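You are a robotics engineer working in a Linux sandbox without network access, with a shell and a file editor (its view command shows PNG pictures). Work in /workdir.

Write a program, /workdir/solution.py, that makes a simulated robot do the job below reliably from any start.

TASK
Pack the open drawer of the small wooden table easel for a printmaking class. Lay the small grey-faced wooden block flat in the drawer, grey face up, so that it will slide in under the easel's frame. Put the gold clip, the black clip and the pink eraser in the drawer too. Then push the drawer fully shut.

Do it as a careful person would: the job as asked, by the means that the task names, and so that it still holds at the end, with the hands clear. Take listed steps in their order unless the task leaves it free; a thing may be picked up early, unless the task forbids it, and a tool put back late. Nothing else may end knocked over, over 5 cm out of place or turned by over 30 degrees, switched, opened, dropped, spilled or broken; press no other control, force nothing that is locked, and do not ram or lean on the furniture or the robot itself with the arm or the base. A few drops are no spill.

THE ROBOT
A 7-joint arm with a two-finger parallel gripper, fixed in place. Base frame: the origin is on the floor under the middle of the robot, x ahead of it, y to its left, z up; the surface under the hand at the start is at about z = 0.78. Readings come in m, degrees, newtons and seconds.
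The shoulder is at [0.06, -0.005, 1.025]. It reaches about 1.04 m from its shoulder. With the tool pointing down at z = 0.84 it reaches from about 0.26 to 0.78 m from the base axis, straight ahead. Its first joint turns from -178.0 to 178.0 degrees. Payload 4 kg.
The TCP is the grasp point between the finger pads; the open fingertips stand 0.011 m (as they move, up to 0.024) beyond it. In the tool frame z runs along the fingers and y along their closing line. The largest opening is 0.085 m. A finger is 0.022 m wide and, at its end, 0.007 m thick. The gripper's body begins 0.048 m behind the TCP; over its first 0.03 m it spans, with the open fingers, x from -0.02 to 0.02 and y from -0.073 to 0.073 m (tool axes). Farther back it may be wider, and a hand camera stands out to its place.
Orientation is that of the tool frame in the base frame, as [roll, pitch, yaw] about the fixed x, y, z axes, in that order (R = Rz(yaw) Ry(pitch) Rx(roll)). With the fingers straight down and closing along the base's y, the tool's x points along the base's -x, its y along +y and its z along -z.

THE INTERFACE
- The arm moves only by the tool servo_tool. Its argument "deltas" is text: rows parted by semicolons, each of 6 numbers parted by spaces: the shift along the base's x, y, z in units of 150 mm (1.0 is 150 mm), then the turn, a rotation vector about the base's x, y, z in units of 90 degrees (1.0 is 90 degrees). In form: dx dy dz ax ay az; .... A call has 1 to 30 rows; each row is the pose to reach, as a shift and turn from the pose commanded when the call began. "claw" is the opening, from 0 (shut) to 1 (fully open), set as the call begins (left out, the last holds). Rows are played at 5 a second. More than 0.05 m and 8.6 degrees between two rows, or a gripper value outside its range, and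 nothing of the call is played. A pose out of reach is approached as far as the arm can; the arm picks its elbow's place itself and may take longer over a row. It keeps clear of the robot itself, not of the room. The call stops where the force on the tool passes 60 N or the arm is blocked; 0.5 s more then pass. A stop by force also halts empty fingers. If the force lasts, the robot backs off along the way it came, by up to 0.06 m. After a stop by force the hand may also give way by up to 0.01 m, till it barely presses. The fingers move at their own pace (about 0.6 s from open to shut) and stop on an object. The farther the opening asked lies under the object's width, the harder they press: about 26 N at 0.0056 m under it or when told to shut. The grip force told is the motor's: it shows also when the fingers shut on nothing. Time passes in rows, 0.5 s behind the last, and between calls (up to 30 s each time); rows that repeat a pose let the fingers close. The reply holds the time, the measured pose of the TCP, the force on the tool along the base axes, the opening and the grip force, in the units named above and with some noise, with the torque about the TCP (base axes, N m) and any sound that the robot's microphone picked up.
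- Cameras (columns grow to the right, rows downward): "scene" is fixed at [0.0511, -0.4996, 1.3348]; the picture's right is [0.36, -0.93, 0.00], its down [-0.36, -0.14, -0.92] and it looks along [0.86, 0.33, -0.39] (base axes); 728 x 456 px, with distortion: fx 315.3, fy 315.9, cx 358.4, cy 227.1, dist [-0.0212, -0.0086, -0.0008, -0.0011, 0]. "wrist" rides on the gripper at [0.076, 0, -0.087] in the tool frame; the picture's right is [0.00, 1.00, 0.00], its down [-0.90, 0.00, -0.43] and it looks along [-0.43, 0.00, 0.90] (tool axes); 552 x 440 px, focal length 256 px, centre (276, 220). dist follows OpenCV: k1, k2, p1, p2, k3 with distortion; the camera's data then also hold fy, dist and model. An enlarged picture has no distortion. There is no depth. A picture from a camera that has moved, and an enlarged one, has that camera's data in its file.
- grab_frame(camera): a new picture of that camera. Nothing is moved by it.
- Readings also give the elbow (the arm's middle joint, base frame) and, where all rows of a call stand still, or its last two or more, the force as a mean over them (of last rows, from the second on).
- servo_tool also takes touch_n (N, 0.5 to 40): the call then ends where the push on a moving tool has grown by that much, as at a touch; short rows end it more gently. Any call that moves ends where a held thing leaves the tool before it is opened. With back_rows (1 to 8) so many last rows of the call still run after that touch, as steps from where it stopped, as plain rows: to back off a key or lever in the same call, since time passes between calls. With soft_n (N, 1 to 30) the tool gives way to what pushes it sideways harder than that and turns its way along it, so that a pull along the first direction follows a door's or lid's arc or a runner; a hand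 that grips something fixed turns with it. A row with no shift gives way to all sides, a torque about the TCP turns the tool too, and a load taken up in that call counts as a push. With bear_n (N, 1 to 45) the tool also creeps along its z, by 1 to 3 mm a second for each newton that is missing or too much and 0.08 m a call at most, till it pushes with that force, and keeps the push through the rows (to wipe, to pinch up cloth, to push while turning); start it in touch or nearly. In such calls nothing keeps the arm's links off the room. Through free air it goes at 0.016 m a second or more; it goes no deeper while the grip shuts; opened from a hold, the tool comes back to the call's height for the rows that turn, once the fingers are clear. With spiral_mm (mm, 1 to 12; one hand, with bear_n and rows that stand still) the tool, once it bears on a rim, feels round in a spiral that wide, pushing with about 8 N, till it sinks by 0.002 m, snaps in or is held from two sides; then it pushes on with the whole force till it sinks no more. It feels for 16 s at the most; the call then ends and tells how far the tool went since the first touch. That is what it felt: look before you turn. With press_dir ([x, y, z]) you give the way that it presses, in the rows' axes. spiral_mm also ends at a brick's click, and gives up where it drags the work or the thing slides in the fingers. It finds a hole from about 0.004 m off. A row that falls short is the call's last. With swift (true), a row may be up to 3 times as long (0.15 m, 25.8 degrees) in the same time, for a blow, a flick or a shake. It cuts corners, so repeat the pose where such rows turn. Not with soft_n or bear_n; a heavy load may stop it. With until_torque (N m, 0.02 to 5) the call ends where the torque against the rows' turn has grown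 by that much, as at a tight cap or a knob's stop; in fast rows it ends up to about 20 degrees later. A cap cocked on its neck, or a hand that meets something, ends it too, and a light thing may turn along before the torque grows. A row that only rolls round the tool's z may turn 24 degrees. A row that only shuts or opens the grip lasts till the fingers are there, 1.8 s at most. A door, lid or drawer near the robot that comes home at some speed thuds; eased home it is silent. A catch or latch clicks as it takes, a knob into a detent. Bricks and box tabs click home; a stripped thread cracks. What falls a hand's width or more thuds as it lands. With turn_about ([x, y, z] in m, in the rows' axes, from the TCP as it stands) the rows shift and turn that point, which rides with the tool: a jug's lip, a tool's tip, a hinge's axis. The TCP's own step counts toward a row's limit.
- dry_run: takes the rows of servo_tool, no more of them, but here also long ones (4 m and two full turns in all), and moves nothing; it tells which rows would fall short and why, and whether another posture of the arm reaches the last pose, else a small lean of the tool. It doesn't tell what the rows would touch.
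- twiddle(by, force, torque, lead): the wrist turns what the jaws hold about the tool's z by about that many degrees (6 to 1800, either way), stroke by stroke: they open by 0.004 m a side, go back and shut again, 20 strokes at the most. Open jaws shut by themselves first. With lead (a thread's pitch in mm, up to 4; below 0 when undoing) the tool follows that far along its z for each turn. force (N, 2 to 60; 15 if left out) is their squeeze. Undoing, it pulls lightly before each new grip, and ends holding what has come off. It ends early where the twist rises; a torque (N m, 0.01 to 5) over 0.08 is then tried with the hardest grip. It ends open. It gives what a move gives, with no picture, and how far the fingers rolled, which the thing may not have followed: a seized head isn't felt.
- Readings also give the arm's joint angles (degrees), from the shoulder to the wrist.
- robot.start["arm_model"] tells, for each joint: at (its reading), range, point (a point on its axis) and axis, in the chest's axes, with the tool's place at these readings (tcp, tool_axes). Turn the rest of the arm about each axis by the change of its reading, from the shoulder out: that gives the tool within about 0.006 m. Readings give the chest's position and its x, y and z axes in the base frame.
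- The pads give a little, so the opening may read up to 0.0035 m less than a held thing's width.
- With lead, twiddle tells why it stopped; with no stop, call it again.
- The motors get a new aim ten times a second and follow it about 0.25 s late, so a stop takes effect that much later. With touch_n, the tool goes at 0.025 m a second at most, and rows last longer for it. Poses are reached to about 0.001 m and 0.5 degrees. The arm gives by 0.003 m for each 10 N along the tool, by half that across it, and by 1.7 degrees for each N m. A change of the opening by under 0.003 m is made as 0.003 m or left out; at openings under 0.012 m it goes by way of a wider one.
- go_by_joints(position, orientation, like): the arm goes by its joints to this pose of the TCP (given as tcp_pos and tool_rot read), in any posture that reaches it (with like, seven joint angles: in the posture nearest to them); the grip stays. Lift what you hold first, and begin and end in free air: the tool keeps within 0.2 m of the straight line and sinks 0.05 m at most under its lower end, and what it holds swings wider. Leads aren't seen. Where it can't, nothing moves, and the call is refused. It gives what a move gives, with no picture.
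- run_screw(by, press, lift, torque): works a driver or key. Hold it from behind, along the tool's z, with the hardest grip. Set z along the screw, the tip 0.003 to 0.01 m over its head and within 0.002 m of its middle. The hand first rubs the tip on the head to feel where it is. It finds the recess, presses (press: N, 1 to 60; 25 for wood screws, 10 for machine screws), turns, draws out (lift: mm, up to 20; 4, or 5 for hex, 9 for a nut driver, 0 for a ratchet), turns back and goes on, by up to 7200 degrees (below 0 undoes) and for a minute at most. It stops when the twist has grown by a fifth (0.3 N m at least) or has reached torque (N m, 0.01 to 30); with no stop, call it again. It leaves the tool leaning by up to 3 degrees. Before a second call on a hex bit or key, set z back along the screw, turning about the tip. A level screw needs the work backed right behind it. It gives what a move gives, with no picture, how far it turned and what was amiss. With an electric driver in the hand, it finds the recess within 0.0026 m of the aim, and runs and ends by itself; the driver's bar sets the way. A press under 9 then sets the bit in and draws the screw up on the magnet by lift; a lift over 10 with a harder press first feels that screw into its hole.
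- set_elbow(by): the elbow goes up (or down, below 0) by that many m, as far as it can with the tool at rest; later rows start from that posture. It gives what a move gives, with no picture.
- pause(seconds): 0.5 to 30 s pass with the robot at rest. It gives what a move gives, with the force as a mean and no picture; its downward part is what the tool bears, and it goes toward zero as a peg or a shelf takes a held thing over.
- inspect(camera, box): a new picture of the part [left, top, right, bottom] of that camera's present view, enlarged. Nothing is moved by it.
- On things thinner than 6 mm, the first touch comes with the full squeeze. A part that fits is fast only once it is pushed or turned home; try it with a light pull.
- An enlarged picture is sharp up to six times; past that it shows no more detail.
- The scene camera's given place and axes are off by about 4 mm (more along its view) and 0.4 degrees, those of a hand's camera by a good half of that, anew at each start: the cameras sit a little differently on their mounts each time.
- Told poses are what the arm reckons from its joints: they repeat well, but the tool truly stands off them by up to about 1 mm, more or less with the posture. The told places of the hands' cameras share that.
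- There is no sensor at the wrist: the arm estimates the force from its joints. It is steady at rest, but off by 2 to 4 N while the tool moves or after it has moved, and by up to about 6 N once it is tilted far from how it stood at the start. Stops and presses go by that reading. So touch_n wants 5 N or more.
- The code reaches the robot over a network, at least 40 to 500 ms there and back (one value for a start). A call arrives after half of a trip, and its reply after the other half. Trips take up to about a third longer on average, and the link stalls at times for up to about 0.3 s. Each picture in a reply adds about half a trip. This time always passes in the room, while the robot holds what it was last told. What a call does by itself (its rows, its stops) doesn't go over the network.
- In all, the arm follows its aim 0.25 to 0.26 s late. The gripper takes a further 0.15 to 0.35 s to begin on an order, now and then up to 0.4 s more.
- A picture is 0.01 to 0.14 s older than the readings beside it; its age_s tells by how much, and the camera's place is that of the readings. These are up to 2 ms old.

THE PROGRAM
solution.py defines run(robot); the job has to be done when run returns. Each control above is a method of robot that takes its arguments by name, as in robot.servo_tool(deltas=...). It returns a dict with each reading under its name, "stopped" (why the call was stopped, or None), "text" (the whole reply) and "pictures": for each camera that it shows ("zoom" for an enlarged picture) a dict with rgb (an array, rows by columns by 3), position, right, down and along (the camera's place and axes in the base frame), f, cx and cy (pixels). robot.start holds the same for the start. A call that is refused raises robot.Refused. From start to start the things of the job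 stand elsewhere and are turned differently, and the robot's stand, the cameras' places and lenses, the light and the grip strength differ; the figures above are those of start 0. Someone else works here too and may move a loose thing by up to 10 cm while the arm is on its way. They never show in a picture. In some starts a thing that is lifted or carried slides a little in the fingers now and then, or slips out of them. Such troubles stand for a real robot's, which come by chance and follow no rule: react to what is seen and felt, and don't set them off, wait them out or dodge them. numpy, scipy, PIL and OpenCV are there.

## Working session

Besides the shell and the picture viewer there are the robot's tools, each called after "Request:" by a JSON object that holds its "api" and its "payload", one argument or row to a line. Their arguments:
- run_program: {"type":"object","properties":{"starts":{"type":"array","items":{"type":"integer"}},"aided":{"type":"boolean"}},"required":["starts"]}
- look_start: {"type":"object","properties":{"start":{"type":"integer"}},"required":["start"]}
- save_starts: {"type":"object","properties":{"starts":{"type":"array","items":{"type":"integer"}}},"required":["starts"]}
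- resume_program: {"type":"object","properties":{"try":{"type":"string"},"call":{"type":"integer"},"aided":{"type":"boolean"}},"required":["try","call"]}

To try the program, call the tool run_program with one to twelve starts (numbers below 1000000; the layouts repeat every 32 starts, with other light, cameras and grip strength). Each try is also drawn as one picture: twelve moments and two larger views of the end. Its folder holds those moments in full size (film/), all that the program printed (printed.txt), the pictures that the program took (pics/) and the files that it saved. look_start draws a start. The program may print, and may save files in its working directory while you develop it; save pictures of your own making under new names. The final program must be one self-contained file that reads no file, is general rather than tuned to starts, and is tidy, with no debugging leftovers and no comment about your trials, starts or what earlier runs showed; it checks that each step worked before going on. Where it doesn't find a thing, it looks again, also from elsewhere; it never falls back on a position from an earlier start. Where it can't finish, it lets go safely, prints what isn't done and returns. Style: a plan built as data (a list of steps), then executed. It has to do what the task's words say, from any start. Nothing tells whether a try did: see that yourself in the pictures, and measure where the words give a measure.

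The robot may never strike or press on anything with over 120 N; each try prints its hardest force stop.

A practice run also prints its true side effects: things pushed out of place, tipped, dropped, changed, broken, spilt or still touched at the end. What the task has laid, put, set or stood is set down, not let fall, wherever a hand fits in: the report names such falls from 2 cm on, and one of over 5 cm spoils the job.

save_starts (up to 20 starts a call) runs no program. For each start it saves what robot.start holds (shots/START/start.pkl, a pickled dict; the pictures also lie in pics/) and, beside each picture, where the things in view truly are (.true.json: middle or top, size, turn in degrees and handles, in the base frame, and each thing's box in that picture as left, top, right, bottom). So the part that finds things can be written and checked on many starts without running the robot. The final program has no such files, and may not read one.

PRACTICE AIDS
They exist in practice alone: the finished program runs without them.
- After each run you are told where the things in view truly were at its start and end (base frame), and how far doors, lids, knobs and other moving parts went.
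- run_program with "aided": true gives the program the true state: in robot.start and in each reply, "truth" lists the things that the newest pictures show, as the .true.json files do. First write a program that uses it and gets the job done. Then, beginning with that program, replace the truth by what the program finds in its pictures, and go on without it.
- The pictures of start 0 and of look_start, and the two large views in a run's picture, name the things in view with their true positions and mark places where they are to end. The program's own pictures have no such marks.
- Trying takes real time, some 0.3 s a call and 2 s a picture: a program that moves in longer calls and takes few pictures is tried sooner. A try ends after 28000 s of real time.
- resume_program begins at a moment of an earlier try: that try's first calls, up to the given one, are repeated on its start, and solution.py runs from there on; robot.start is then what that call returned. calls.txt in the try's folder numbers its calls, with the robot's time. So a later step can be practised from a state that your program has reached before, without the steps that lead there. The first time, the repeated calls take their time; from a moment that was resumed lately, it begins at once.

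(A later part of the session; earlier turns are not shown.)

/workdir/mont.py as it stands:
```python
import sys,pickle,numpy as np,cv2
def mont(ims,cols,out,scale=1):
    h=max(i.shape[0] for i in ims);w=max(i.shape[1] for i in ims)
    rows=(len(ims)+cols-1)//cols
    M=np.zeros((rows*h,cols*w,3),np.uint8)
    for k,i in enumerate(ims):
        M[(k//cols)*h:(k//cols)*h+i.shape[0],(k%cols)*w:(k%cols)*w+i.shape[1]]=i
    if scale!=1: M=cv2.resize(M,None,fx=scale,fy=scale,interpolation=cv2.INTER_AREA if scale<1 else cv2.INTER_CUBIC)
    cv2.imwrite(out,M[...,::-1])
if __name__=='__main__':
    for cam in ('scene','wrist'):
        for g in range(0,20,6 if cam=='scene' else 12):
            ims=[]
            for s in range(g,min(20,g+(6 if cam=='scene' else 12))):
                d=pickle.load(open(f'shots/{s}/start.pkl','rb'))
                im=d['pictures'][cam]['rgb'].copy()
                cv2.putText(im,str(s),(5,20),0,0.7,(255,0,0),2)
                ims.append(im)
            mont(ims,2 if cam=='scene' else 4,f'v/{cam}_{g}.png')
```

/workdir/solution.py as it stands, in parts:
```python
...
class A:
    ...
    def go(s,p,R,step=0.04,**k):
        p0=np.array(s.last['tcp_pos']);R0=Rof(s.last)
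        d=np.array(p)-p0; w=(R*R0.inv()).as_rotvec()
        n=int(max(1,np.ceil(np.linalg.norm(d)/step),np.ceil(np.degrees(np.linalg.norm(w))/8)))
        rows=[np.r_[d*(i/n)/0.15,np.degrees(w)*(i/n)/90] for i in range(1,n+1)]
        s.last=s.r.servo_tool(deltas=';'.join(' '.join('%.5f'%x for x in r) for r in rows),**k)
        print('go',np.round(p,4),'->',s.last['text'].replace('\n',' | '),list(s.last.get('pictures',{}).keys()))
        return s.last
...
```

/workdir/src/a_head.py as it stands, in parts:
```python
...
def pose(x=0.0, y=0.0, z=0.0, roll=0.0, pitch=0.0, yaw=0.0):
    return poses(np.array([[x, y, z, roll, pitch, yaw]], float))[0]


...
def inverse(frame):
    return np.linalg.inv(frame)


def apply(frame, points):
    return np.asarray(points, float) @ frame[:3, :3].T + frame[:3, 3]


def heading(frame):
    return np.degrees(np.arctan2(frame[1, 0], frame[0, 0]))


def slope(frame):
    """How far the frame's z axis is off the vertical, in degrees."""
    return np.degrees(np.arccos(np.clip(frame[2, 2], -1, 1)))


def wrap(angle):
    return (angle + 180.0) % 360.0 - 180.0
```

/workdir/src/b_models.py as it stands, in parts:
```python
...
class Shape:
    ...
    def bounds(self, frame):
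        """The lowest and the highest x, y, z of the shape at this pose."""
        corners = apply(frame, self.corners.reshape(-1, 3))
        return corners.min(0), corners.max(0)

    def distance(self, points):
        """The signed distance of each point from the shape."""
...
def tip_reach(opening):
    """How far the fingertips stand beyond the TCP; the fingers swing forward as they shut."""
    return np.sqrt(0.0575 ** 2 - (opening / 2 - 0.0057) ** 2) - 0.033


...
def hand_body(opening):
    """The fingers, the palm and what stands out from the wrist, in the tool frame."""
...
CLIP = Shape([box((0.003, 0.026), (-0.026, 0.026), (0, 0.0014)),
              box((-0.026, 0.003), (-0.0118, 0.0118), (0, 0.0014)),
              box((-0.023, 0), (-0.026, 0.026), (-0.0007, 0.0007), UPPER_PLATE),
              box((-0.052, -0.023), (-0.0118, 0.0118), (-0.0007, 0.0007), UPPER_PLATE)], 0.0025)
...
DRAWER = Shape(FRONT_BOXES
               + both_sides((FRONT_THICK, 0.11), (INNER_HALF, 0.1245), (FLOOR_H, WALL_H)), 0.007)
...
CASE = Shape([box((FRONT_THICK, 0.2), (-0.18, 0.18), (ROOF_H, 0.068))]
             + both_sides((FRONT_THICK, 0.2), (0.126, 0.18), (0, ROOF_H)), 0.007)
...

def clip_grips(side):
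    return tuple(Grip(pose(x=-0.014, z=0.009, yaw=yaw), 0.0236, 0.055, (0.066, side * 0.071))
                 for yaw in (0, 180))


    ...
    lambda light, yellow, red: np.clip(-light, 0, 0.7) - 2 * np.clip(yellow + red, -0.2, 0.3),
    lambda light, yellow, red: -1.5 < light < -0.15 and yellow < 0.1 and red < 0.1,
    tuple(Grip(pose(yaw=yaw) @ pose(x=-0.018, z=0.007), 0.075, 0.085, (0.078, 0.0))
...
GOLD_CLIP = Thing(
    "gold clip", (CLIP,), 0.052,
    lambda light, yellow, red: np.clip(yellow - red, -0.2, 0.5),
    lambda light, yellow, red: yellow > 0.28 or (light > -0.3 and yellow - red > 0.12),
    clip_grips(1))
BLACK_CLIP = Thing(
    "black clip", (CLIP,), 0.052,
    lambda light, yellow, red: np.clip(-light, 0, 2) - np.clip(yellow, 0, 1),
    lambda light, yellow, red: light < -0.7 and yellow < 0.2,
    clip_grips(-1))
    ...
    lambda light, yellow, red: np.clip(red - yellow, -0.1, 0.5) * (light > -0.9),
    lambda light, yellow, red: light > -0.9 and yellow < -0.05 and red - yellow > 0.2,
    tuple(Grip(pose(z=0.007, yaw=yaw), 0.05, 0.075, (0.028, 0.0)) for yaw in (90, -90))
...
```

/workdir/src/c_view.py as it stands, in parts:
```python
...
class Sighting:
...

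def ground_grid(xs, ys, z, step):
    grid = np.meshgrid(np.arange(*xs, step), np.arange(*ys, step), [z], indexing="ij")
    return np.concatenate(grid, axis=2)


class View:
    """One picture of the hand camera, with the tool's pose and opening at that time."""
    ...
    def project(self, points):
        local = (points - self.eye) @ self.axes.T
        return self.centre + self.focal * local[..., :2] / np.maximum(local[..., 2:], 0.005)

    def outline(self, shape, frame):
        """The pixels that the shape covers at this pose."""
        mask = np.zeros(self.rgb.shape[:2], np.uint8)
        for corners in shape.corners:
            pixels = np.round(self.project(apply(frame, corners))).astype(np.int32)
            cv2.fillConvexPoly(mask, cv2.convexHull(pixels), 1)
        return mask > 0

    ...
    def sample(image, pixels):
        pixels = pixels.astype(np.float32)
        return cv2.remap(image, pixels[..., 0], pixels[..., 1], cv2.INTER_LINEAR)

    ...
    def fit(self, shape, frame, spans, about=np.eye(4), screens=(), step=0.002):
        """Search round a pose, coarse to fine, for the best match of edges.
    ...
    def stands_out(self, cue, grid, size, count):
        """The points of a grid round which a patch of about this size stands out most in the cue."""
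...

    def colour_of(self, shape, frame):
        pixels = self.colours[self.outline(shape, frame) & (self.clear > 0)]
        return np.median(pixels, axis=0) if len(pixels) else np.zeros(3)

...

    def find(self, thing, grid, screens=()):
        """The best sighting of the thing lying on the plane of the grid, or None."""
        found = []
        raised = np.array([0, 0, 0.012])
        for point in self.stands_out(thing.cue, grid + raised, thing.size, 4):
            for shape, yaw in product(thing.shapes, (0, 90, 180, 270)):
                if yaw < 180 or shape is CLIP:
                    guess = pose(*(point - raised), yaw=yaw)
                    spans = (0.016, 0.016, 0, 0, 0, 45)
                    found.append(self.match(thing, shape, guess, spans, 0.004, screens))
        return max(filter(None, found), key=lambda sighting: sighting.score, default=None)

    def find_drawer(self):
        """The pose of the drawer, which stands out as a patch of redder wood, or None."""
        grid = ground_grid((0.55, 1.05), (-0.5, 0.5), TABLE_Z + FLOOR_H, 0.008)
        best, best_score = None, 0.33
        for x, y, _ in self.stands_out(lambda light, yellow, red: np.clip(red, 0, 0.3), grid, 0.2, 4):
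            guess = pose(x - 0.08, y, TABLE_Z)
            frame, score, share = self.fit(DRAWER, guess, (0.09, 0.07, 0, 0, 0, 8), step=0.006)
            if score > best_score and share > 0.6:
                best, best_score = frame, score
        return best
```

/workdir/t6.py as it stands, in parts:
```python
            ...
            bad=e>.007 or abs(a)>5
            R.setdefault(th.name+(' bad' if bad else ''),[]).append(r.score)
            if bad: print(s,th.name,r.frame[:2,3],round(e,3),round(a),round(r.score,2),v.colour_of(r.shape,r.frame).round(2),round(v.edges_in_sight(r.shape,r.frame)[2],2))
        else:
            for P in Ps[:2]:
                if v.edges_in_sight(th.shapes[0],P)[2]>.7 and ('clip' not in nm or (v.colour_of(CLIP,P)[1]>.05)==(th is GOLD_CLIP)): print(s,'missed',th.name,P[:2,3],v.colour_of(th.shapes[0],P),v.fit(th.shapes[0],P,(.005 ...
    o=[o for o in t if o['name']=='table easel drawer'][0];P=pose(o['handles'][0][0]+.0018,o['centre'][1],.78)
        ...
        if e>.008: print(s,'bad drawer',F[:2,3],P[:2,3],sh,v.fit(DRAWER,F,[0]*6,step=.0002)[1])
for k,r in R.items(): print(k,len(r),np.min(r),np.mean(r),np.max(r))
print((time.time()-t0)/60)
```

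```bash
cd /workdir; python3 - <<'E'
s=open('src/b_models.py').read()
s=s.replace("lambda light, yellow, red: -1.5 < light < -0.15 and yellow < 0.1 and red < 0.1,","lambda light, yellow, red: (light > -1.3) & (light + yellow < -0.1) & (yellow + red < 0.08),")
s=s.replace("lambda light, yellow, red: yellow > 0.28 or (light > -0.3 and yellow - red > 0.12),","lambda light, yellow, red: yellow - red > np.where(light > -0.2, 0.1, 0.18),")
s=s.replace("lambda light, yellow, red: light < -0.7 and yellow < 0.2,","lambda light, yellow, red: (light < -0.8) & (yellow < 0.15),")
s=s.replace("lambda light, yellow, red: light > -0.9 and yellow < -0.05 and red - yellow > 0.2,","lambda light, yellow, red: (light > -0.9) & (yellow < 0) & (red - yellow > 0.26),")
s=s.replace('''def clip_grips''','''def is_wood(light, yellow, red):
    glare = light > 0.2
    return glare | ((light > -1.5) & (yellow + red > -0.13) & (np.abs(yellow - red) < 0.2))


def clip_grips''')
open('src/b_models.py','w').write(s)
s=open('src/c_view.py').read()
a=s.index("    def colour_of");b=s.index("    def find(self")
s=s[:a]+'''    def colour_shares(self, thing, shape, frame, screens):
        """How much of the shape has the thing's colour, and how much round it is bare wood."""
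        inside = self.outline(shape, frame)
        away = cv2.distanceTransform((~inside).astype(np.uint8), cv2.DIST_L2, 3)
        away *= np.linalg.norm(frame[:3, 3] - self.eye) / self.focal
        around = (away > 0.003) & (away < 0.012)
        for screen, at in screens:
            if screen not in (DRAWER, CASE):
                around &= ~self.outline(screen, at)
        tests = ((thing.colour_fits, inside), (is_wood, around))
        passed = [test(*self.colours[region & (self.clear > 0)].T) for test, region in tests]
        return [np.count_nonzero(pixels) / max(len(pixels), 1) for pixels in passed]

    def match(self, thing, shape, frame, spans, step, screens=()):
        """The thing as seen near this pose, or None if edges or colours speak against it."""
        frame, edges, in_view = self.fit(shape, frame, spans, screens=screens, step=step)
        if edges < 0.22 or in_view < 0.5:
            return None
        inside, around = self.colour_shares(thing, shape, frame, screens)
        if inside < 0.55 or around < 0.7:
            return None
        return Sighting(shape, frame, edges * inside * around)

'''+s[b:]
open('src/c_view.py','w').write(s)
s=open('t6.py').read()
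s=s.replace("        if r:\n","        if r and Ps:\n").replace("v.colour_of(r.shape,r.frame).round(2)","np.round(v.colour_shares(th,r.shape,r.frame,()),2)")
s=s.replace("(v.colour_of(CLIP,P)[1]>.05)==(th is GOLD_CLIP)","(v.colour_shares(BLACK_CLIP,CLIP,P,())[0]<.4)==(th is GOLD_CLIP)").replace("v.colour_of(th.shapes[0],P)","np.round(v.colour_shares(th,th.shapes[0],P,()),2)")
s=s.replace(".append(r.score)",".append([r.score,*v.colour_shares(th,r.shape,r.frame,())])").replace("np.min(r),np.mean(r),np.max(r)","np.min(r,0),np.mean(r,0),np.max(r,0)")
open('t6.py','w').write(s)
E
OMP_NUM_THREADS=1 timeout 570 python3 t6.py
```

```text
3 eraser [ 0.4764 -0.1345] 0.009 -1 0.21 [0.69 1.  ] 0.64
15 block [ 0.5936 -0.3277] 0.417 34 0.15 [0.6  0.85] 0.61
33 block [0.561  0.0072] 0.017 -89 0.28 [0.79 1.  ] 0.51
42 black clip [0.4406 0.4024] 0.13 -150 0.44 [0.9 1. ] 1.0
45 gold clip [ 0.7425 -0.67  ] 0.96 72 0.27 [0.79 1.  ] 0.66
48 bad drawer [0.8556 0.4473] [ 0.7168 -0.015 ] 0.28112449799196787 0.46866071585595964
66 gold clip [0.3675 0.3855] 0.228 -173 0.41 [0.89 1.  ] 1.0
66 bad drawer [0.969  0.3745] [0.7168 0.035 ] 0.492 0.34029255297633454
67 black clip [0.3692 0.448 ] 0.174 68 0.44 [0.83 1.  ] 1.0
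73 bad drawer [0.6987 0.4264] [ 0.7668 -0.065 ] 0.0 0.4424837688605723
75 block [0.5398 0.0642] 0.016 2 0.21 [0.72 1.  ] 0.55
76 block [0.2744 0.108 ] 0.429 -42 0.14 [0.7  0.72] 0.88
81 missed eraser [ 0.294 -0.332] [0.81 0.9 ] (0.40376337080408575, np.float64(1.0))
104 missed gold clip [0.311 0.516] [0.81 0.51] (0.35492811809858227, np.float64(0.9878048780487805))
block 47 [0.2763 0.6728 0.9131] [0.3654 0.8504 0.9954] [0.4464 0.9541 1.    ]
black clip 39 [0.1963 0.5712 0.95  ] [0.3553 0.7896 0.9965] [0.5359 0.9205 1.    ]
eraser 38 [0.2517 0.7234 0.8056] [0.3743 0.8376 0.9875] [0.429  0.9331 1.    ]
gold clip 22 [0.2084 0.7377 0.9971] [0.3063 0.8358 0.9997] [0.4088 0.9217 1.    ]
drawer 17 0.00015188787478157857 0.08368598399008678 0.49613807700701024
eraser bad 1 [0.2111 0.689  1.    ] [0.2111 0.689  1.    ] [0.2111 0.689  1.    ]
block bad 4 [0.1361 0.6037 0.7154] [0.1953 0.7012 0.8919] [0.2814 0.7855 1.    ]
black clip bad 2 [0.4393 0.8303 0.9986] [0.442  0.8641 0.9993] [0.4446 0.8979 1.    ]
gold clip bad 2 [0.2653 0.7892 1.    ] [0.3365 0.8376 1.    ] [0.4076 0.8861 1.    ]
2.2026327729225157
```

```bash
cd /workdir; python3 - <<'E'
s=open('src/c_view.py').read()
a=s.index("    def find_drawer")
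s=s[:a]+'''    def match_drawer(self, frame, spans, step):
        """The drawer as seen near this pose, or None if edges or colours speak against it."""
        frame, edges, in_view = self.fit(DRAWER, frame, spans, step=step)
        floor = apply(frame, ground_grid((0.04, 0.1), (-0.1, 0.1), FLOOR_H, 0.005))
        light, yellow, red = np.moveaxis(self.sample(self.colours, self.project(floor)), 2, 0)
        reddish = np.mean(is_wood(light, yellow, red) & (red > 0.08))
        if edges > 0.3 and in_view > 0.6 and reddish > 0.15:
            return Sighting(DRAWER, frame, edges * (1 + reddish))
        return None

    def find_drawer(self):
        """The best sighting of the drawer, which stands out as a patch of redder wood, or None."""
        grid = ground_grid((0.55, 1.05), (-0.5, 0.5), TABLE_Z + FLOOR_H, 0.008)
        points = self.stands_out(lambda light, yellow, red: np.clip(red, 0, 0.3), grid, 0.2, 4)
        return best_of(self.match_drawer(pose(x - 0.08, y, TABLE_Z), (0.09, 0.07, 0, 0, 0, 8), 0.006)
                       for x, y, _ in points)

'''
s=s.replace("        return max(filter(None, found), key=lambda sighting: sighting.score, default=None)","        return best_of(found)")
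s=s.replace('''def ground_grid''','''def best_of(sightings):
    return max(filter(None, sightings), key=lambda sighting: sighting.score, default=None)


def ground_grid''')
s=s.replace("in_view < 0.5:","in_view < 0.6:")
open('src/c_view.py','w').write(s)
E
cat > src/d_arm.py <<'E'

# ---------------------------------------------------------------- moving

class Mishap(Exception):
    """Something went wrong that another try may put right."""


class Stuck(Exception):
    """The job cannot be finished."""


def pointing(lean, roll=0.0):
    """The tool pointing down, its tip leaning ahead along x and its camera behind it."""
    return pose(roll=roll) @ pose(pitch=-lean) @ pose(roll=180, yaw=180)


def shifted(frame, x=0.0, y=0.0, z=0.0):
    return pose(x, y, z) @ frame


def difference(start, end):
    """The shift and the rotation vector (degrees) that lead from one pose to another."""
    turn = Rotation.from_matrix(end[:3, :3] @ start[:3, :3].T).as_rotvec(degrees=True)
    return end[:3, 3] - start[:3, 3], turn


def is_near(start, end, distance, angle):
    shift, turn = difference(start, end)
    return np.linalg.norm(shift) < distance and np.linalg.norm(turn) < angle


class Arm:
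    """Moves the arm and keeps it in a posture that has room in all joints.

    The wrist is flipped, which puts the last joint in the middle of its range at the drawer,
    and the elbow is swung out to the side away from the scene camera's mast.
    """

    def __init__(self, robot):
        self.robot = robot
        self.state = robot.start
        self.aim = self.tool
        self.side = -1 if robot.start["pictures"]["scene"]["position"][1] > 0 else 1
        model, chest = robot.start["arm_model"], np.array(robot.start["chest position"])
        self.zero, self.limits = np.array(model["at"]), np.array(model["range"])
        self.pivots = np.array(model["point"]) + chest
        self.axes = np.array(model["axis"]) / np.linalg.norm(model["axis"], axis=1, keepdims=True)
        self.zero_tool = pose(*(model["tcp"] + chest))
        self.zero_tool[:3, :3] = Rotation.from_matrix(np.transpose(model["tool_axes"])).as_matrix()

    @property
    def tool(self):
        return pose(*self.state["tcp_pos"], *self.state["tool_rot"])

    @property
    def opening(self):
        return self.state["gripper_width"]

    @property
    def joints(self):
        return np.array(self.state["joint angles"])

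    def azimuth(self, frame):
        x, y, _ = frame[:3, 3] - self.pivots[0]
        return np.degrees(np.arctan2(y, x))

    def forward(self, joints):
        """The tool's pose and the joints' pivots and axes at these joint angles."""
        turns = Rotation.from_rotvec(self.axes * (joints - self.zero)[:, None], degrees=True)
        link, pivots, axes = np.eye(4), [], []
        for pivot, axis, turn in zip(self.pivots, self.axes, turns.as_matrix()):
            pivots.append(apply(link, pivot))
            axes.append(link[:3, :3] @ axis)
            step = np.eye(4)
            step[:3, :3], step[:3, 3] = turn, pivot - turn @ pivot
            link = link @ step
        return link @ self.zero_tool, np.array(pivots), np.array(axes)

    def posture(self, goal):
        """Joint angles that reach the pose with room to spare, or None."""
        wrist = apply(goal @ inverse(self.zero_tool), self.pivots[5])
        if not 0.26 < np.linalg.norm(wrist - self.pivots[1]) < 0.729:
            return None
        azimuth = self.azimuth(pose(*wrist))
        twist = wrap(heading(goal) - 180 - azimuth)
        for swing in (55, 70, 42, 90, 30):
            joints = self.side * np.array([30.0, 0, swing, 0, 130, 0, 30])
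            joints += [azimuth, 45, 0, 80, 0, -60, twist]
            for _ in range(40):
                tool, pivots, axes = self.forward(joints)
                shift, turn = difference(tool, goal)
                error = np.r_[shift, 0.3 * np.radians(turn)]
                if np.linalg.norm(error) < 1e-4:
                    break
                jacobian = np.r_[np.cross(axes, tool[:3, 3] - pivots).T, 0.3 * axes.T]
                jacobian[:, 2] = 0
                damped = jacobian @ jacobian.T + 1e-4 * np.eye(6)
                change = np.degrees(jacobian.T @ np.linalg.solve(damped, error))
                joints = wrap(joints + change * min(1, 15 / np.abs(change).max()))
            room = np.minimum(joints - self.limits[:, 0], self.limits[:, 1] - joints)
            if (np.linalg.norm(error) < 1e-4 and (room > [8, 8, 8, 3, 12, 8, 12]).all()
                    and joints[5] < -15 and joints[4] * self.side > 0):
                return joints
        return None

    def note(self, reply, goal):
        """Take in a reply; tell whether the tool came to the goal without a stop."""
        self.state = reply
        arrived = not reply["stopped"] and is_near(self.tool, goal, 0.004, 2.5)
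        self.aim = goal if arrived else self.tool
        return arrived

    def play(self, frames, **options):
        for first in range(0, len(frames), 30):
            batch = frames[first:first + 30]
            moves = (difference(self.aim, frame) for frame in batch)
            rows = (" ".join(f"{n:.5f}" for n in np.r_[shift / 0.15, turn / 90]) for shift, turn in moves)
            if not self.note(self.robot.servo_tool(deltas=";".join(rows), **options), batch[-1]):
                return False
        return True

    def glide(self, *goals, step=0.02, touch=None):
        """Go straight from goal to goal, at most till a touch; tell whether the tool arrived."""
        frames, start = [], self.aim
        for goal in goals:
            shift, turn = difference(start, goal)
            count = int(max(np.linalg.norm(shift) / step, np.linalg.norm(turn) / 7.5)) + 1
            for share in np.arange(1, count + 1) / count:
                frame = shifted(start, *(shift * share))
                frame[:3, :3] = Rotation.from_rotvec(turn * share, degrees=True).as_matrix() @ start[:3, :3]
                frames.append(frame)
            start = goal
        return self.play(frames + frames[-1:], **({"touch_n": touch} if touch else {}))

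    def set_jaws(self, opening):
        self.play([self.aim] * 5, claw=float(np.clip(opening / 0.085, 0, 1)))

    def by_joints(self, goal, joints):
        angles = Rotation.from_matrix(goal[:3, :3]).as_euler("xyz", degrees=True)
        try:
            reply = self.robot.go_by_joints(position=goal[:3, 3].tolist(), orientation=angles.tolist(),
                                            like=joints.tolist())
        except self.robot.Refused:
            return False
        return self.note(reply, goal)

    def swing(self, goal):
        """Go through free air to the pose, into the preferred posture."""
        joints = self.posture(goal)
        if joints is None:
            raise Mishap("a pose is out of reach")
        if self.by_joints(goal, joints):
            return
        if self.joints[5] > 0:
            # With the wrist straight, it can be turned over while the tool stands still.
            for wrist_turn in (0, self.side * 130):
                straight = np.array([0, -10, self.side * 20, 130, wrist_turn, 0, -wrist_turn], float)
                self.by_joints(self.forward(straight)[0], straight)
        else:
            halfway = (self.joints + joints) / 2
            self.by_joints(shifted(self.forward(halfway)[0], z=0.03), halfway)
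        if not (self.by_joints(goal, joints) or self.glide(goal)):
            raise Mishap("the arm did not get to its pose")

    def settle_elbow(self):
        """With the tool at rest, swing the elbow back to where the preferred posture has it."""
        joints = self.posture(self.aim)
        if joints is not None:
            rise = self.forward(joints)[1][3, 2] - self.forward(self.joints)[1][3, 2]
            if abs(rise) > 0.02:
                self.note(self.robot.set_elbow(by=float(rise)), self.aim)


class Camera:
    """The hand camera. Its mount is checked against the finger pads, whose place is known."""

    def __init__(self, arm):
        self.arm = arm
        self.to_tool = inverse(self.frame_of(arm.robot.start["pictures"]["wrist"])) @ arm.tool
        self.mount_error = np.zeros(3)

    @staticmethod
    def frame_of(picture):
        frame = pose(*picture["position"])
        axes = np.transpose([picture["right"], picture["down"], picture["along"]])
        frame[:3, :3] = Rotation.from_matrix(axes).as_matrix()
        return frame

    def look(self, mask_hand=True):
        picture = self.arm.robot.grab_frame(camera="wrist")["pictures"]["wrist"]
        tool = self.frame_of(picture) @ self.to_tool
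        return View(picture, tool, self.arm.opening if mask_hand else None, self.mount_error)

    def calibrate(self):
        view = self.look(mask_hand=False)
        pads, score, _ = view.fit(PADS, view.tool, (0.006, 0.006, 0.008, 0, 0, 0))
        if score > 0.28:
            self.mount_error = self.mount_error - (inverse(view.tool) @ pads)[:3, 3]

E
cat > src/e_job.py <<'E'

# ---------------------------------------------------------------- the job

LEAN = 25.0  # the tool leans this much to reach the drawer and stay clear of the canvas ledge
PUSH_LEAN = 42.0
CARRY_H = 0.04
TOUCH_N = 8.0
TRIES = 6
SURVEY_POSES = [pose(x, y, z) @ pointing(lean) for x, y, z, lean in (
    (0.46, 0.0, 1.10, 15), (0.44, 0.42, 1.10, 5), (0.44, -0.3, 1.10, 5),
    (0.52, 0.15, 1.00, 0), (0.52, -0.35, 1.00, 5), (0.36, -0.15, 1.02, -12),
    (0.36, 0.3, 1.02, -12), (0.40, 0.6, 1.00, 5), (0.54, 0.45, 1.00, 10))]
DRAWER_VIEWS = [pose(0.02, 0, 0.17) @ pointing(15), pose(-0.03, 0.03, 0.13) @ pointing(28),
                pose(0.03, -0.04, 0.2) @ pointing(12)]
TABLE_GRID = ground_grid((0.2, 0.8), (-0.7, 0.9), TABLE_Z, 0.004)


@dataclass
class Hold:
    """A thing in the jaws; `frame` is its pose in the tool frame."""
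    thing: Thing
    shape: Shape
    grip: Grip
    frame: np.ndarray

    @property
    def tips(self):
        return pose(z=tip_reach(self.grip.width))

    @property
    def release_opening(self):
        return min(self.grip.width + 0.006, 0.085)

    def upright(self):
        """The tool's pose that brings the thing level onto z = 0, the fingertips over the origin."""
        up = (pointing(LEAN) @ self.frame)[:3, 2]
        lean = LEAN + np.clip(np.degrees(np.arctan2(up[0], up[2])), -10, 10)
        tool = pointing(lean) @ inverse(self.tips)
        lowest = min(self.shape.bounds(tool @ self.frame)[0][2], -0.011 * np.sin(np.radians(lean)))
        return shifted(tool, z=-lowest)


def clearance(points, obstacles):
    """The least distance from the obstacles for each set of points (last axes: point, xyz)."""
    return np.min([shape.distance(apply(inverse(frame), points)).min(-1)
                   for shape, frame in obstacles], axis=0)


class Job:
    def __init__(self, robot):
        self.arm = Arm(robot)
        self.camera = Camera(self.arm)
        self.drawer = self.case = None
        self.on_table, self.in_drawer = {}, {}
        self.last_place = {}
        self.hold = None

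    # ----- places

    def staging(self, height):
        """The tool's pose over the free table in front of the drawer."""
        return self.drawer @ pose(x=-0.2, z=height) @ pointing(LEAN)

    def surroundings(self, *without):
        things = {**self.on_table, **self.in_drawer}
        return ([(DRAWER, self.drawer), (CASE, self.case)]
                + [(seen.shape, seen.frame) for thing, seen in things.items() if thing not in without])

    def obstacles(self, *without):
        return self.surroundings(*without) + [(KEEP_OUT, self.case)]

    def withdraw(self):
        """Lift the empty hand and, if it is near the easel, take it back over the free table."""
        tool = self.arm.aim
        self.arm.glide(shifted(tool, z=max(0.0, TABLE_Z + 0.1 - tool[2, 3])))
        if self.drawer is not None:
            x, y, z = (inverse(self.drawer) @ self.arm.aim)[:3, 3]
            if x > -0.12 and abs(y) < 0.3:
                back = self.drawer[:3, :3] @ [-0.2 - x, 0, max(0.0, 0.14 - z)]
                self.arm.glide(shifted(self.arm.aim, *back), step=0.04)

    # ----- looking

    def get_ready(self):
        self.arm.set_jaws(0.085)
        self.arm.swing(SURVEY_POSES[0])
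        self.camera.calibrate()

    def survey(self):
        """Look over the table till the drawer and all the things have been seen."""
        drawer = None
        for tool in SURVEY_POSES:
            self.arm.swing(tool)
            view = self.camera.look()
            drawer = drawer or view.find_drawer()
            for thing in THINGS:
                seen = best_of([self.on_table.get(thing), view.find(thing, TABLE_GRID)])
                if seen:
                    self.on_table[thing] = seen
            if drawer and len(self.on_table) == len(THINGS):
                break
        if drawer is None:
            raise Stuck("the drawer was not found")
        self.drawer = drawer.frame

    def view_drawer(self, tool):
        """A picture of the drawer from a pose in its frame; brings the drawer's pose up to date."""
        if not self.arm.glide(self.drawer @ tool, step=0.04):
            raise Mishap("the hand did not get over the drawer")
        view = self.camera.look()
        seen = view.match_drawer(self.drawer, (0.03, 0.012, 0, 0, 0, 2), 0.002)
        if seen is None:
            return None
        self.drawer = seen.frame
        return view

    def measure_drawer(self):
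        self.arm.swing(self.staging(0.2))
        for tool in DRAWER_VIEWS:
            view = self.view_drawer(pose(x=-0.03) @ tool)
            if view:
                case, score, _ = view.fit(CASE, self.drawer @ pose(x=0.1), (0.03, 0, 0, 0, 0, 0),
                                          screens=[(DRAWER, self.drawer)])
                if score > 0.15:
                    self.case = case
                    self.withdraw()
                    return
        raise Stuck("the drawer could not be measured")

    def spot_in_drawer(self, view, thing):
        """Look for the thing on the drawer's floor, then on top of the block."""
        screens = self.surroundings(thing)
        levels = [FLOOR_H]
        if thing is not WOOD_BLOCK and WOOD_BLOCK in self.in_drawer:
            levels.append(self.height_in_drawer(self.in_drawer[WOOD_BLOCK]))
        for level in levels:
            grid = apply(self.drawer, ground_grid((0, INNER_BACK), (-INNER_HALF, INNER_HALF), level, 0.003))
            seen = view.find(thing, grid, screens)
            if seen:
                return seen
        return None

    def height_in_drawer(self, seen):
        return seen.shape.bounds(inverse(self.drawer) @ seen.frame)[1][2]

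    def look_in_drawer(self, things):
        """Note where these things lie in the drawer; return those that weren't seen there."""
        missing = list(things)
        for tool in DRAWER_VIEWS:
            view = self.view_drawer(tool)
            for thing in list(missing) if view else []:
                seen = self.spot_in_drawer(view, thing)
                if seen:
                    self.in_drawer[thing] = seen
                    missing.remove(thing)
            if not missing:
                break
        for thing in missing:
            self.in_drawer.pop(thing, None)
        self.withdraw()
        return missing

    def spot_on_table(self, thing, near=None, radius=0.14):
        """Take a picture and look for the thing on the table, or only round a point of it."""
        grid = TABLE_GRID
        if near is not None:
            grid = ground_grid(near[0] + np.array([-radius, radius]),
                               near[1] + np.array([-radius, radius]), TABLE_Z, 0.003)
        seen = self.camera.look().find(thing, grid, self.surroundings(thing))
        if seen:
            self.on_table[thing] = seen
        else:
            self.on_table.pop(thing, None)
        return seen

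    def search(self, thing):
        """Find the thing again: where it was last, in the drawer, then all over the table."""
        self.arm.set_jaws(0.085)
        place = self.last_place.get(thing)
        by_drawer = place is not None and apply(inverse(self.drawer), place)[0] > -0.03
        if place is not None and not by_drawer:
            x, y, _ = place - self.arm.pivots[0]
            bearing = pose(*self.arm.pivots[0][:2], yaw=np.degrees(np.arctan2(y, x)))
            reach = np.clip(np.hypot(x, y) - 0.02, 0.33, 0.6)
            self.arm.swing(bearing @ pose(x=reach, z=TABLE_Z + 0.22) @ pointing(0))
            if self.spot_on_table(thing, place, 0.2):
                return
        self.arm.swing(self.staging(0.16))
        if not self.look_in_drawer([thing]):
            return
        for tool in [self.drawer @ pose(x=-0.1, z=0.18) @ pointing(5)] + SURVEY_POSES:
            self.arm.swing(tool)
            if self.spot_on_table(thing):
                return
        raise Stuck(f"the {thing.name} was not found")

    # ----- picking up

    def hover(self, tool, height):
        """A pose over the given one, drawn in a little to stay within reach."""
        x, y, _ = tool[:3, 3] - self.arm.pivots[0]
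        inward = 0.25 * height * np.clip((np.hypot(x, y) - 0.5) / 0.2, 0, 1) / np.hypot(x, y)
        return shifted(tool, -x * inward, -y * inward, height)

    def choose_grasp(self, thing, seen):
        """The grip and the tool's pose in the thing's frame that are best within reach."""
        options = sorted(product(thing.grips, (LEAN, LEAN - 10, LEAN + 8), (0, 7, -7, 14, -14, 20, -20)),
                         key=lambda o: o[0].cost + abs(o[1] - LEAN) / 5 + abs(o[2]) / 5)
        usable = []
        for grip, lean, roll in options:
            cost = grip.cost + abs(lean - LEAN) / 5 + abs(roll) / 5
            if usable and cost > usable[0][0] + 1:
                break
            lowest = 0.011 * np.sin(np.radians(lean)) + (grip.width / 2 + 0.0075) * np.sin(np.radians(abs(roll)))
            tips = shifted(grip.frame, z=max(0.0, lowest + 0.002 - grip.frame[2, 3]))
            local = tips @ pointing(lean, roll) @ pose(z=-tip_reach(grip.width))
            tool = seen.frame @ local
            if clearance(apply(tool, hand_body(grip.opening).points), self.obstacles(thing)) < 0.003:
                continue
            postures = [self.arm.posture(frame) for frame in (tool, self.hover(tool, 0.1))]
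            if all(joints is not None for joints in postures):
                usable.append((cost + abs(postures[0][6]) / 180, grip, local))
        if not usable:
            raise Mishap(f"the {thing.name} cannot be reached")
        return min(usable, key=lambda option: option[0])[1:]

    def confirm(self, thing, expected):
        """Look again from close by. Returns the thing's pose if it still lies as expected."""
        self.last_place[thing] = expected[:3, 3]
        seen = self.spot_on_table(thing, expected[:3, 3])
        if seen is None:
            raise Mishap(f"the {thing.name} is not where it was")
        twins = [seen.frame] + ([] if seen.shape is CLIP else [seen.frame @ pose(yaw=180)])
        for frame in twins:
            if is_near(frame, expected, 0.015, 10):
                return frame
        raise Mishap(f"the {thing.name} lies elsewhere than expected")

    def pick(self, thing):
        frame = self.on_table[thing].frame
        grip, local = self.choose_grasp(thing, self.on_table[thing])
        self.arm.set_jaws(grip.opening)
        self.arm.swing(self.hover(frame @ local, 0.1))
        frame = self.confirm(thing, frame)
        if not self.arm.glide(shifted(frame @ local, z=0.03)):
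            raise Mishap(f"the hand did not get over the {thing.name}")
        frame = self.confirm(thing, frame)
        shape = self.on_table.pop(thing).shape
        self.arm.glide(shifted(frame @ local, z=0.026), frame @ local, step=0.005, touch=TOUCH_N)
        if not is_near(self.arm.tool, frame @ local, 0.004, 3):
            raise Mishap(f"the fingers met something on the way down to the {thing.name}")
        self.arm.set_jaws(0.0)
        if not -0.006 < self.arm.opening - grip.width < 0.005:
            self.arm.set_jaws(grip.opening)
            raise Mishap(f"the fingers did not get a proper hold of the {thing.name}")
        held = inverse(self.arm.tool) @ frame
        held[1, 3] -= apply(held, grip.frame[:3, 3])[1]  # the jaws centre what they shut on
        self.hold = Hold(thing, shape, grip, held)

    # ----- carrying and laying down

    def check_hold(self):
        hold = self.hold
        self.last_place[hold.thing] = (self.arm.tool @ hold.frame)[:3, 3]
        if self.arm.opening < hold.grip.width - 0.008:
            self.hold = None
            raise Mishap(f"the {hold.thing.name} slipped out of the fingers")

    def move_load(self, *goals, **options):
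        arrived = self.arm.glide(*goals, **options)
        if not arrived:
            self.arm.play([self.arm.aim] * 4)
        self.check_hold()
        return arrived

    def measure_hold(self):
        """See how the thing sits in the fingers now."""
        hold, view = self.hold, self.camera.look()
        frame = view.tool @ hold.frame
        for spans, step in (((0.018, 0, 0.015, 0, 30, 0), 0.003), ((0.002, 0.002, 0.002, 4, 4, 4), 0.0015)):
            pads = inverse(frame) @ view.tool @ hold.tips @ pose(z=-0.008)
            frame, score, _ = view.fit(hold.shape, frame, spans, about=pads, step=step)
        if score > 0.15:
            hold.frame = inverse(view.tool) @ frame
        if slope(hold.upright() @ hold.frame) > (8 if hold.thing.must_lie_flat else 30):
            raise Mishap(f"the {hold.thing.name} hangs askew in the fingers")

    def carry(self):
        """Bring the held thing low over the table to the front of the drawer, and turn it there."""
        arm = self.arm
        goal = self.drawer @ pose(x=-0.2, z=CARRY_H) @ self.hold.upright()
        lifted = self.hover(arm.aim, CARRY_H)
        swept = pose(yaw=arm.azimuth(goal) - arm.azimuth(lifted)) @ lifted
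        swept[:2, 3] = goal[:2, 3]
        if not (self.move_load(lifted, step=0.01) and self.move_load(swept, step=0.03)):
            arm.settle_elbow()
            self.move_load(swept, step=0.03)
        # Turn the way round that keeps the last joint within its range.
        unwind = arm.side * 40 - arm.joints[6]
        turn = unwind + wrap(heading(goal) - heading(arm.aim) - unwind)
        halfway = pose(yaw=turn / 2) @ arm.aim
        halfway[:3, 3] = goal[:3, 3]
        for stage in (halfway, goal):
            if not self.move_load(stage):
                arm.settle_elbow()
                if not self.move_load(stage):
                    raise Mishap("the hand did not get to the front of the drawer")
        arm.settle_elbow()
        self.check_hold()

    def choose_spot(self):
        """The tool's pose, in the drawer's frame, that lays the thing down with room all round."""
        hold = self.hold
        upright = hold.upright()
        load = apply(upright @ hold.frame, hold.shape.points)
        points = np.vstack([load, apply(upright, hand_body(hold.release_opening).points)])
        spots = ground_grid((0.02, 0.095), (-0.09, 0.09), FLOOR_H, 0.002).reshape(-1, 3)
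        spots = spots[spots[:, 0] + load[:, 0].max() < INNER_BACK - 0.004]
        spots = spots[spots[:, 0] + load[:, 0].min() > FRONT_THICK]
        spot = self.roomiest(spots, points, self.obstacles())
        if spot is None and WOOD_BLOCK in self.in_drawer:
            block = self.in_drawer[WOOD_BLOCK]
            spots[:, 2] = self.height_in_drawer(block)
            over = apply(inverse(block.frame) @ self.drawer, spots + load.mean(0))
            on_block = (np.abs(over[:, :2]) < [0.035, 0.022]).all(1)
            spot = self.roomiest(spots[on_block], points, self.obstacles(WOOD_BLOCK))
        if spot is None:
            raise Stuck(f"there is no room in the drawer for the {hold.thing.name}")
        return shifted(upright, *spot)

    def roomiest(self, spots, points, obstacles):
        """The spot that best joins room for these points with nearness to the grip's own spot."""
        detours = 0.1 * np.linalg.norm(spots[:, :2] - self.hold.grip.spot, axis=1)
        best, best_merit = None, -np.inf
        for batch in np.array_split(np.argsort(detours), len(spots) // 100 + 1):
            if len(batch) == 0 or 0.006 - detours[batch[0]] < best_merit:
                break
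            placed = apply(self.drawer, spots[batch, None] + points)
            room = np.min([clearance(placed + [0, 0, z], obstacles) for z in (0, 0.02)], axis=0)
            merit = np.where(room > 0.001, np.minimum(room, 0.006) - detours[batch], -np.inf)
            if merit.max() > best_merit:
                best, best_merit = spots[batch[merit.argmax()]], merit.max()
        return best

    def over(self, spot):
        """The pose over a spot at which the thing passes over the lip and the drawer's contents."""
        base = spot[2, 3] - self.hold.upright()[2, 3]
        highest = max([LIP_H + 0.002] + [self.height_in_drawer(seen) for seen in self.in_drawer.values()])
        return shifted(spot, z=highest + 0.008 - base)

    def lay(self):
        """Bring the thing in through the notch in the drawer's front and set it down."""
        self.measure_hold()
        spot = self.choose_spot()
        entry = self.over(spot)
        entry[1, 3] = np.clip(entry[1, 3], -0.01, 0.01)
        gate = entry.copy()
        gate[0, 3] = -0.1
        if not (self.move_load(self.drawer @ gate)
                and self.move_load(self.drawer @ entry, self.drawer @ self.over(spot), step=0.005, touch=TOUCH_N)):
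            raise Mishap("the way into the drawer was blocked")
        before = self.hold.frame
        self.measure_hold()
        if not is_near(before, self.hold.frame, 0.003, 4):
            spot = self.choose_spot()
            self.move_load(self.drawer @ self.over(spot), step=0.005, touch=TOUCH_N)
        self.set_down(self.drawer @ spot, 0.006)

    def set_down(self, tool, tolerance):
        """Lower the thing till it bears on what is under it, and let go."""
        self.move_load(shifted(tool, z=-0.002), step=0.003, touch=TOUCH_N)
        if self.arm.tool[2, 3] - tool[2, 3] > tolerance:
            raise Mishap(f"the {self.hold.thing.name} met something on its way down")
        self.arm.set_jaws(self.hold.release_opening)
        self.hold = None
        self.arm.glide(shifted(self.arm.aim, z=0.03), step=0.01)

    def put_back(self):
        """Set the held thing down on a free part of the table, to take it up anew."""
        hold, arm = self.hold, self.arm
        x, y, _ = (inverse(self.drawer) @ arm.aim)[:3, 3]
        if x > -0.1 and abs(y) < INNER_HALF:
            raised = self.over(inverse(self.drawer) @ arm.aim)
            centred = shifted(raised, y=-raised[1, 3])
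            way_out = (raised, centred, shifted(centred, x=-0.15 - x))
            self.move_load(*(self.drawer @ frame for frame in way_out), step=0.005, touch=2 * TOUCH_N)
        level = pose(yaw=heading(arm.aim) - 180) @ hold.upright()
        places = [shifted(level, *apply(self.drawer, [x, y, 0]))
                  for x, y in product((-0.2, -0.26), (0, 0.08, -0.08, 0.16))]
        others = [(seen.shape, seen.frame) for seen in self.on_table.values()] + [(DRAWER, self.drawer)]
        place = max(places, key=lambda tool: min(0.05, clearance(apply(tool @ hold.frame, hold.shape.points), others)))
        self.move_load(shifted(place, z=CARRY_H))
        self.set_down(place, np.inf)

    def let_go(self):
        """Get the hand empty and clear."""
        try:
            if self.hold:
                self.put_back()
        except Mishap as mishap:
            print(f"{mishap}".capitalize())
        self.withdraw()

    def is_packed(self, thing):
        seen = self.in_drawer.get(thing)
        if seen is None:
            return False
        low, high = seen.shape.bounds(inverse(self.drawer) @ seen.frame)
        return low[0] > FRONT_THICK - 0.004 and high[2] < ROOF_H - 0.003

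    def pack(self, thing):
        for _ in range(TRIES):
            try:
                if thing not in self.on_table and thing not in self.in_drawer:
                    self.search(thing)
                if thing in self.on_table:
                    self.pick(thing)
                    self.carry()
                    self.lay()
                    self.look_in_drawer([thing])
                if self.is_packed(thing):
                    return
            except Mishap as mishap:
                print(f"{mishap}; trying again".capitalize())
                self.let_go()
        raise Stuck(f"the {thing.name} would not go into the drawer")

    def check_contents(self):
        self.arm.swing(self.staging(0.16))
        for thing in self.look_in_drawer(THINGS):
            self.pack(thing)

    # ----- shutting

    def gap(self):
        """How far the drawer stands open, as last seen."""
        return (inverse(self.drawer) @ self.case)[0, 3]

    def push(self, force):
        """Push on the middle of the lip with the shut fingers till the drawer is felt to be home."""
        arm, lean = self.arm, np.radians(PUSH_LEAN)
        tips = pose(x=-0.01 * np.cos(lean), z=LIP_H - 0.0045 - 0.01 * np.sin(lean))
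        contact = tips @ pointing(PUSH_LEAN) @ pose(z=-tip_reach(0))
        start, home = self.drawer @ pose(x=-0.015) @ contact, self.drawer @ pose(x=self.gap()) @ contact
        arm.set_jaws(0.0)
        if not (arm.glide(start @ pose(z=-0.05)) and arm.glide(start, step=0.005, touch=TOUCH_N)):
            raise Mishap("the fingers did not get to the drawer's front")
        ahead = self.drawer[:3, 0]
        arm.glide(shifted(home, *(-0.006 * ahead)), step=0.005, touch=force)
        if (home - arm.tool)[:3, 3] @ ahead < 0.012:
            arm.glide(shifted(home, *(0.006 * ahead)), step=0.0007, touch=force / 2)
        short = (home - arm.tool)[:3, 3] @ ahead
        arm.glide(shifted(arm.aim, *(-0.03 * ahead)))
        arm.glide(shifted(arm.aim, *(-0.06 * ahead + [0, 0, 0.08])))
        self.drawer = self.drawer @ pose(x=self.gap() - short)

    def shut(self):
        self.arm.swing(self.staging(0.12))
        for force in (14.0, 26.0, 40.0):
            self.push(force)
            self.arm.set_jaws(0.085)
            self.arm.glide(self.case @ pose(x=-0.07, z=0.12) @ pointing(15), step=0.04)
            self.drawer, score, _ = self.camera.look().fit(DRAWER_FRONT, self.drawer, (0.02, 0, 0, 0, 0, 0))
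            if score > 0.2 and self.gap() < 0.003:
                self.withdraw()
                return
        raise Stuck("the drawer would not shut")


PLAN = [
    ("get the arm and the camera ready", Job.get_ready, ()),
    ("find the things", Job.survey, ()),
    ("measure the drawer", Job.measure_drawer, ()),
    ("lay the block flat in the drawer", Job.pack, (WOOD_BLOCK,)),
    ("put the gold clip in the drawer", Job.pack, (GOLD_CLIP,)),
    ("put the black clip in the drawer", Job.pack, (BLACK_CLIP,)),
    ("put the eraser in the drawer", Job.pack, (PINK_ERASER,)),
    ("check that everything is in the drawer", Job.check_contents, ()),
    ("push the drawer shut", Job.shut, ()),
]


def run(robot):
    job = Job(robot)
    for number, (title, step, arguments) in enumerate(PLAN):
        try:
            step(job, *arguments)
        except (Mishap, Stuck, robot.Refused) as trouble:
            job.let_go()
            print(f"Stopped: {trouble}. Not done: " + "; ".join(entry[0] for entry in PLAN[number:]))
            return
        print(f"Done: {title}")
E
cat > devhook.py <<'E'


# ==== DEV HOOKS ====
import pickle as _pk, time as _tm
np.set_printoptions(precision=4, suppress=True, linewidth=200)
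_LOG=[]; _T={}
def _truth(r):
    for o in r.get('truth',[]) or []:
        _T.setdefault('last',{})
    if r.get('truth'): _T['now']=r['truth']
def _p(F): return '(%.4f %.4f %.4f y%.1f s%.1f)'%(*F[:3,3],heading(F),slope(F))
def _tr(th):
    nm={'block':'lino block','eraser':'eraser'}.get(th.name,'drawing board clip')
    return [(o['centre'],o['yaw'],o['tilt']) for o in _T.get('now',[]) if o['name']==nm]
_note=Arm.note
def note(self,reply,goal):
    ok=_note(self,reply,goal); sh,tu=difference(goal,self.tool)
    print('   mv t=%.0f %s err %.1fmm %.1fd w=%.4f F=%s q=%s %s'%(reply['clock'],_p(goal)[:22]+')',1000*np.linalg.norm(sh),np.linalg.norm(tu),reply['gripper_width'],reply['ft_force'],np.round(reply['joint angles']).astype(int).tolist(),
        '' if ok else 'NOT '+str(reply['stopped'])), *[l for l in reply['text'].split('\n') if not l.startswith(('clock','tcp_pos','tool_rot','ft_','gripper_w','finger_f','joint','elbow','chest'))])
    return ok
Arm.note=note
def look(self, mask_hand=True):
    r=self.arm.robot.grab_frame(camera="wrist"); _truth(r); picture=r["pictures"]["wrist"]
    tool = self.frame_of(picture) @ self.to_tool
    import sys
    who=sys._getframe(1).f_code.co_name
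    j=_T['job']
    _LOG.append(dict(pic={k:(cv2.imencode('.png',v)[1] if k=='rgb' else v) for k,v in picture.items()},tool=tool,opening=self.arm.opening,err=self.mount_error,who=who,truth=r.get('truth'),drawer=j.drawer,case=j.case,
        hold=(j.hold.thing.name,j.hold.frame.copy(),j.hold.grip.width) if j.hold else None, inside={t.name:s.frame for t,s in j.in_drawer.items()},table={t.name:s.frame for t,s in j.on_table.items()}))
    print('  look',len(_LOG)-1,who)
    return View(picture, tool, self.arm.opening if mask_hand else None, self.mount_error)
Camera.look=look
_find=View.find
def find(self,thing,grid,screens=()):
    r=_find(self,thing,grid,screens)
    print('  find',thing.name,(_p(r.frame),round(r.score,2),np.round(self.colour_shares(thing,r.shape,r.frame,screens),2)) if r else None,_tr(thing))
    return r
View.find=find
def _wrapm(name,after):
    f=getattr(Job,name)
    def g(self,*a,**k):
        r=None
        try:
            r=f(self,*a,**k); return r
        finally:
            try: print('  '+name,after(self,r,*a))
            except Exception as e: print('  '+name,'-')
    setattr(Job,name,g)
_wrapm('measure_hold',lambda s,r:(_p(s.arm.tool@s.hold.frame),'slope',round(slope(pointing(LEAN)@s.hold.frame),1),s.hold.frame[:3,3],_tr(s.hold.thing)))
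_wrapm('view_drawer',lambda s,r,*a:(_p(s.drawer),r is not None,[(o['handles'],o['now']) for o in _T.get('now',[]) if o['name']=='table easel drawer']))
_wrapm('choose_spot',lambda s,r:((r@s.hold.tips)[:3,3],'gap',round(s.gap(),4)))
_wrapm('choose_grasp',lambda s,r,*a:(r[0].width,np.round(Rotation.from_matrix(r[1][:3,:3]).as_euler('xyz',degrees=True))))
_wrapm('push',lambda s,r,*a:s.gap())
_wrapm('withdraw',lambda s,r,*a:s.gap())
_init=Job.__init__
def init(self,robot):
    _init(self,robot); _T['job']=self
Job.__init__=init
_run=run
def run(robot):
    try: _run(robot)
    finally: _pk.dump(_LOG,open('log.pkl','wb'))
E
cat > build.sh <<'E'
#!/bin/bash
cd /workdir; cat src/*.py > solution.py
if [ "$1" != final ]; then cat devhook.py $2 >> solution.py; fi
python3 -c "import ast;ast.parse(open('solution.py').read())"
E
chmod +x build.sh; ./build.sh
cat > t7.py <<'E'
from dev import *
class Rb: pass
for s in (0,1):
    r=Rb();r.start=pickle.load(open(f'shots/{s}/start.pkl','rb'));j=Job(r)
    for t in SURVEY_POSES: print(j.arm.posture(t))
    for x,y in((.7168,-.015),(.7668,-.065),(.7668,.035)):
        j.drawer=pose(x,y,.78);j.case=j.drawer@pose(x=.11)
        print([j.arm.posture(t) is not None for t in [j.staging(h) for h in(.06,.12,.16,.2)]+[j.drawer@v for v in DRAWER_VIEWS]+[j.drawer@pose(x=-0.1, z=0.18) @ pointing(5),j.drawer@pose(.072,-.07,.06)@pointing(25),j.drawer@pose(.072,-.07,.06)@pointing(15),j.case @ pose(x=-0.07, z=0.12) @ pointing(15),j.drawer@pose(-.07,0,.06)@pointing(42)]])
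E
python3 t7.py
```

```text
None
[ 71.7799  39.4126  55.      50.7549 150.5142 -97.6537 -30.9091]
[ -7.6985  26.0349  55.      72.3936 154.6304 -89.2535  59.0245]
[ 50.5667  32.7457  55.      82.7911 153.1014 -78.3326   5.5108]
[-13.5041  42.9739  55.      65.6685 141.5699 -84.5159  62.2104]
[ 32.5697  35.3024  90.      98.5585 155.0165 -88.674   61.6283]
[ 72.9568  30.2916  55.      83.5849 151.635  -90.4816 -16.6155]
None
[ 64.5228  52.1142  55.      46.4629 144.1721 -86.5981 -27.8223]
[True, True, True, True, True, True, True, True, True, True, True, True]
[True, True, True, True, True, True, True, True, True, True, True, True]
[True, True, True, True, True, True, True, True, True, True, True, True]
[ -70.2815   17.9191  -90.       95.7571 -156.2175  -70.621   -22.7454]
[  29.9922   42.2046  -55.       48.1939 -141.0428 -100.0582  -67.7037]
[ -71.1367   29.3429  -55.       69.7821 -158.089   -87.4746   20.863 ]
[ -12.9476   36.0615  -55.       80.2185 -150.544   -78.7307  -42.4449]
[ -62.7874   45.921   -55.       63.085  -145.2588  -82.1775   15.9146]
[ -62.0885   22.0218  -55.       95.6367 -160.5062  -84.2185    3.0826]
[   2.4396   40.3011  -70.       80.8383 -153.7107  -88.3855  -70.4862]
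None
[  30.2485   54.7229  -55.       43.9396 -128.7492  -90.9483  -64.5598]
[True, True, True, True, True, True, True, True, True, True, True, True]
[True, True, True, True, True, True, True, True, True, True, True, True]
[True, True, True, True, True, True, True, True, True, True, True, True]
```

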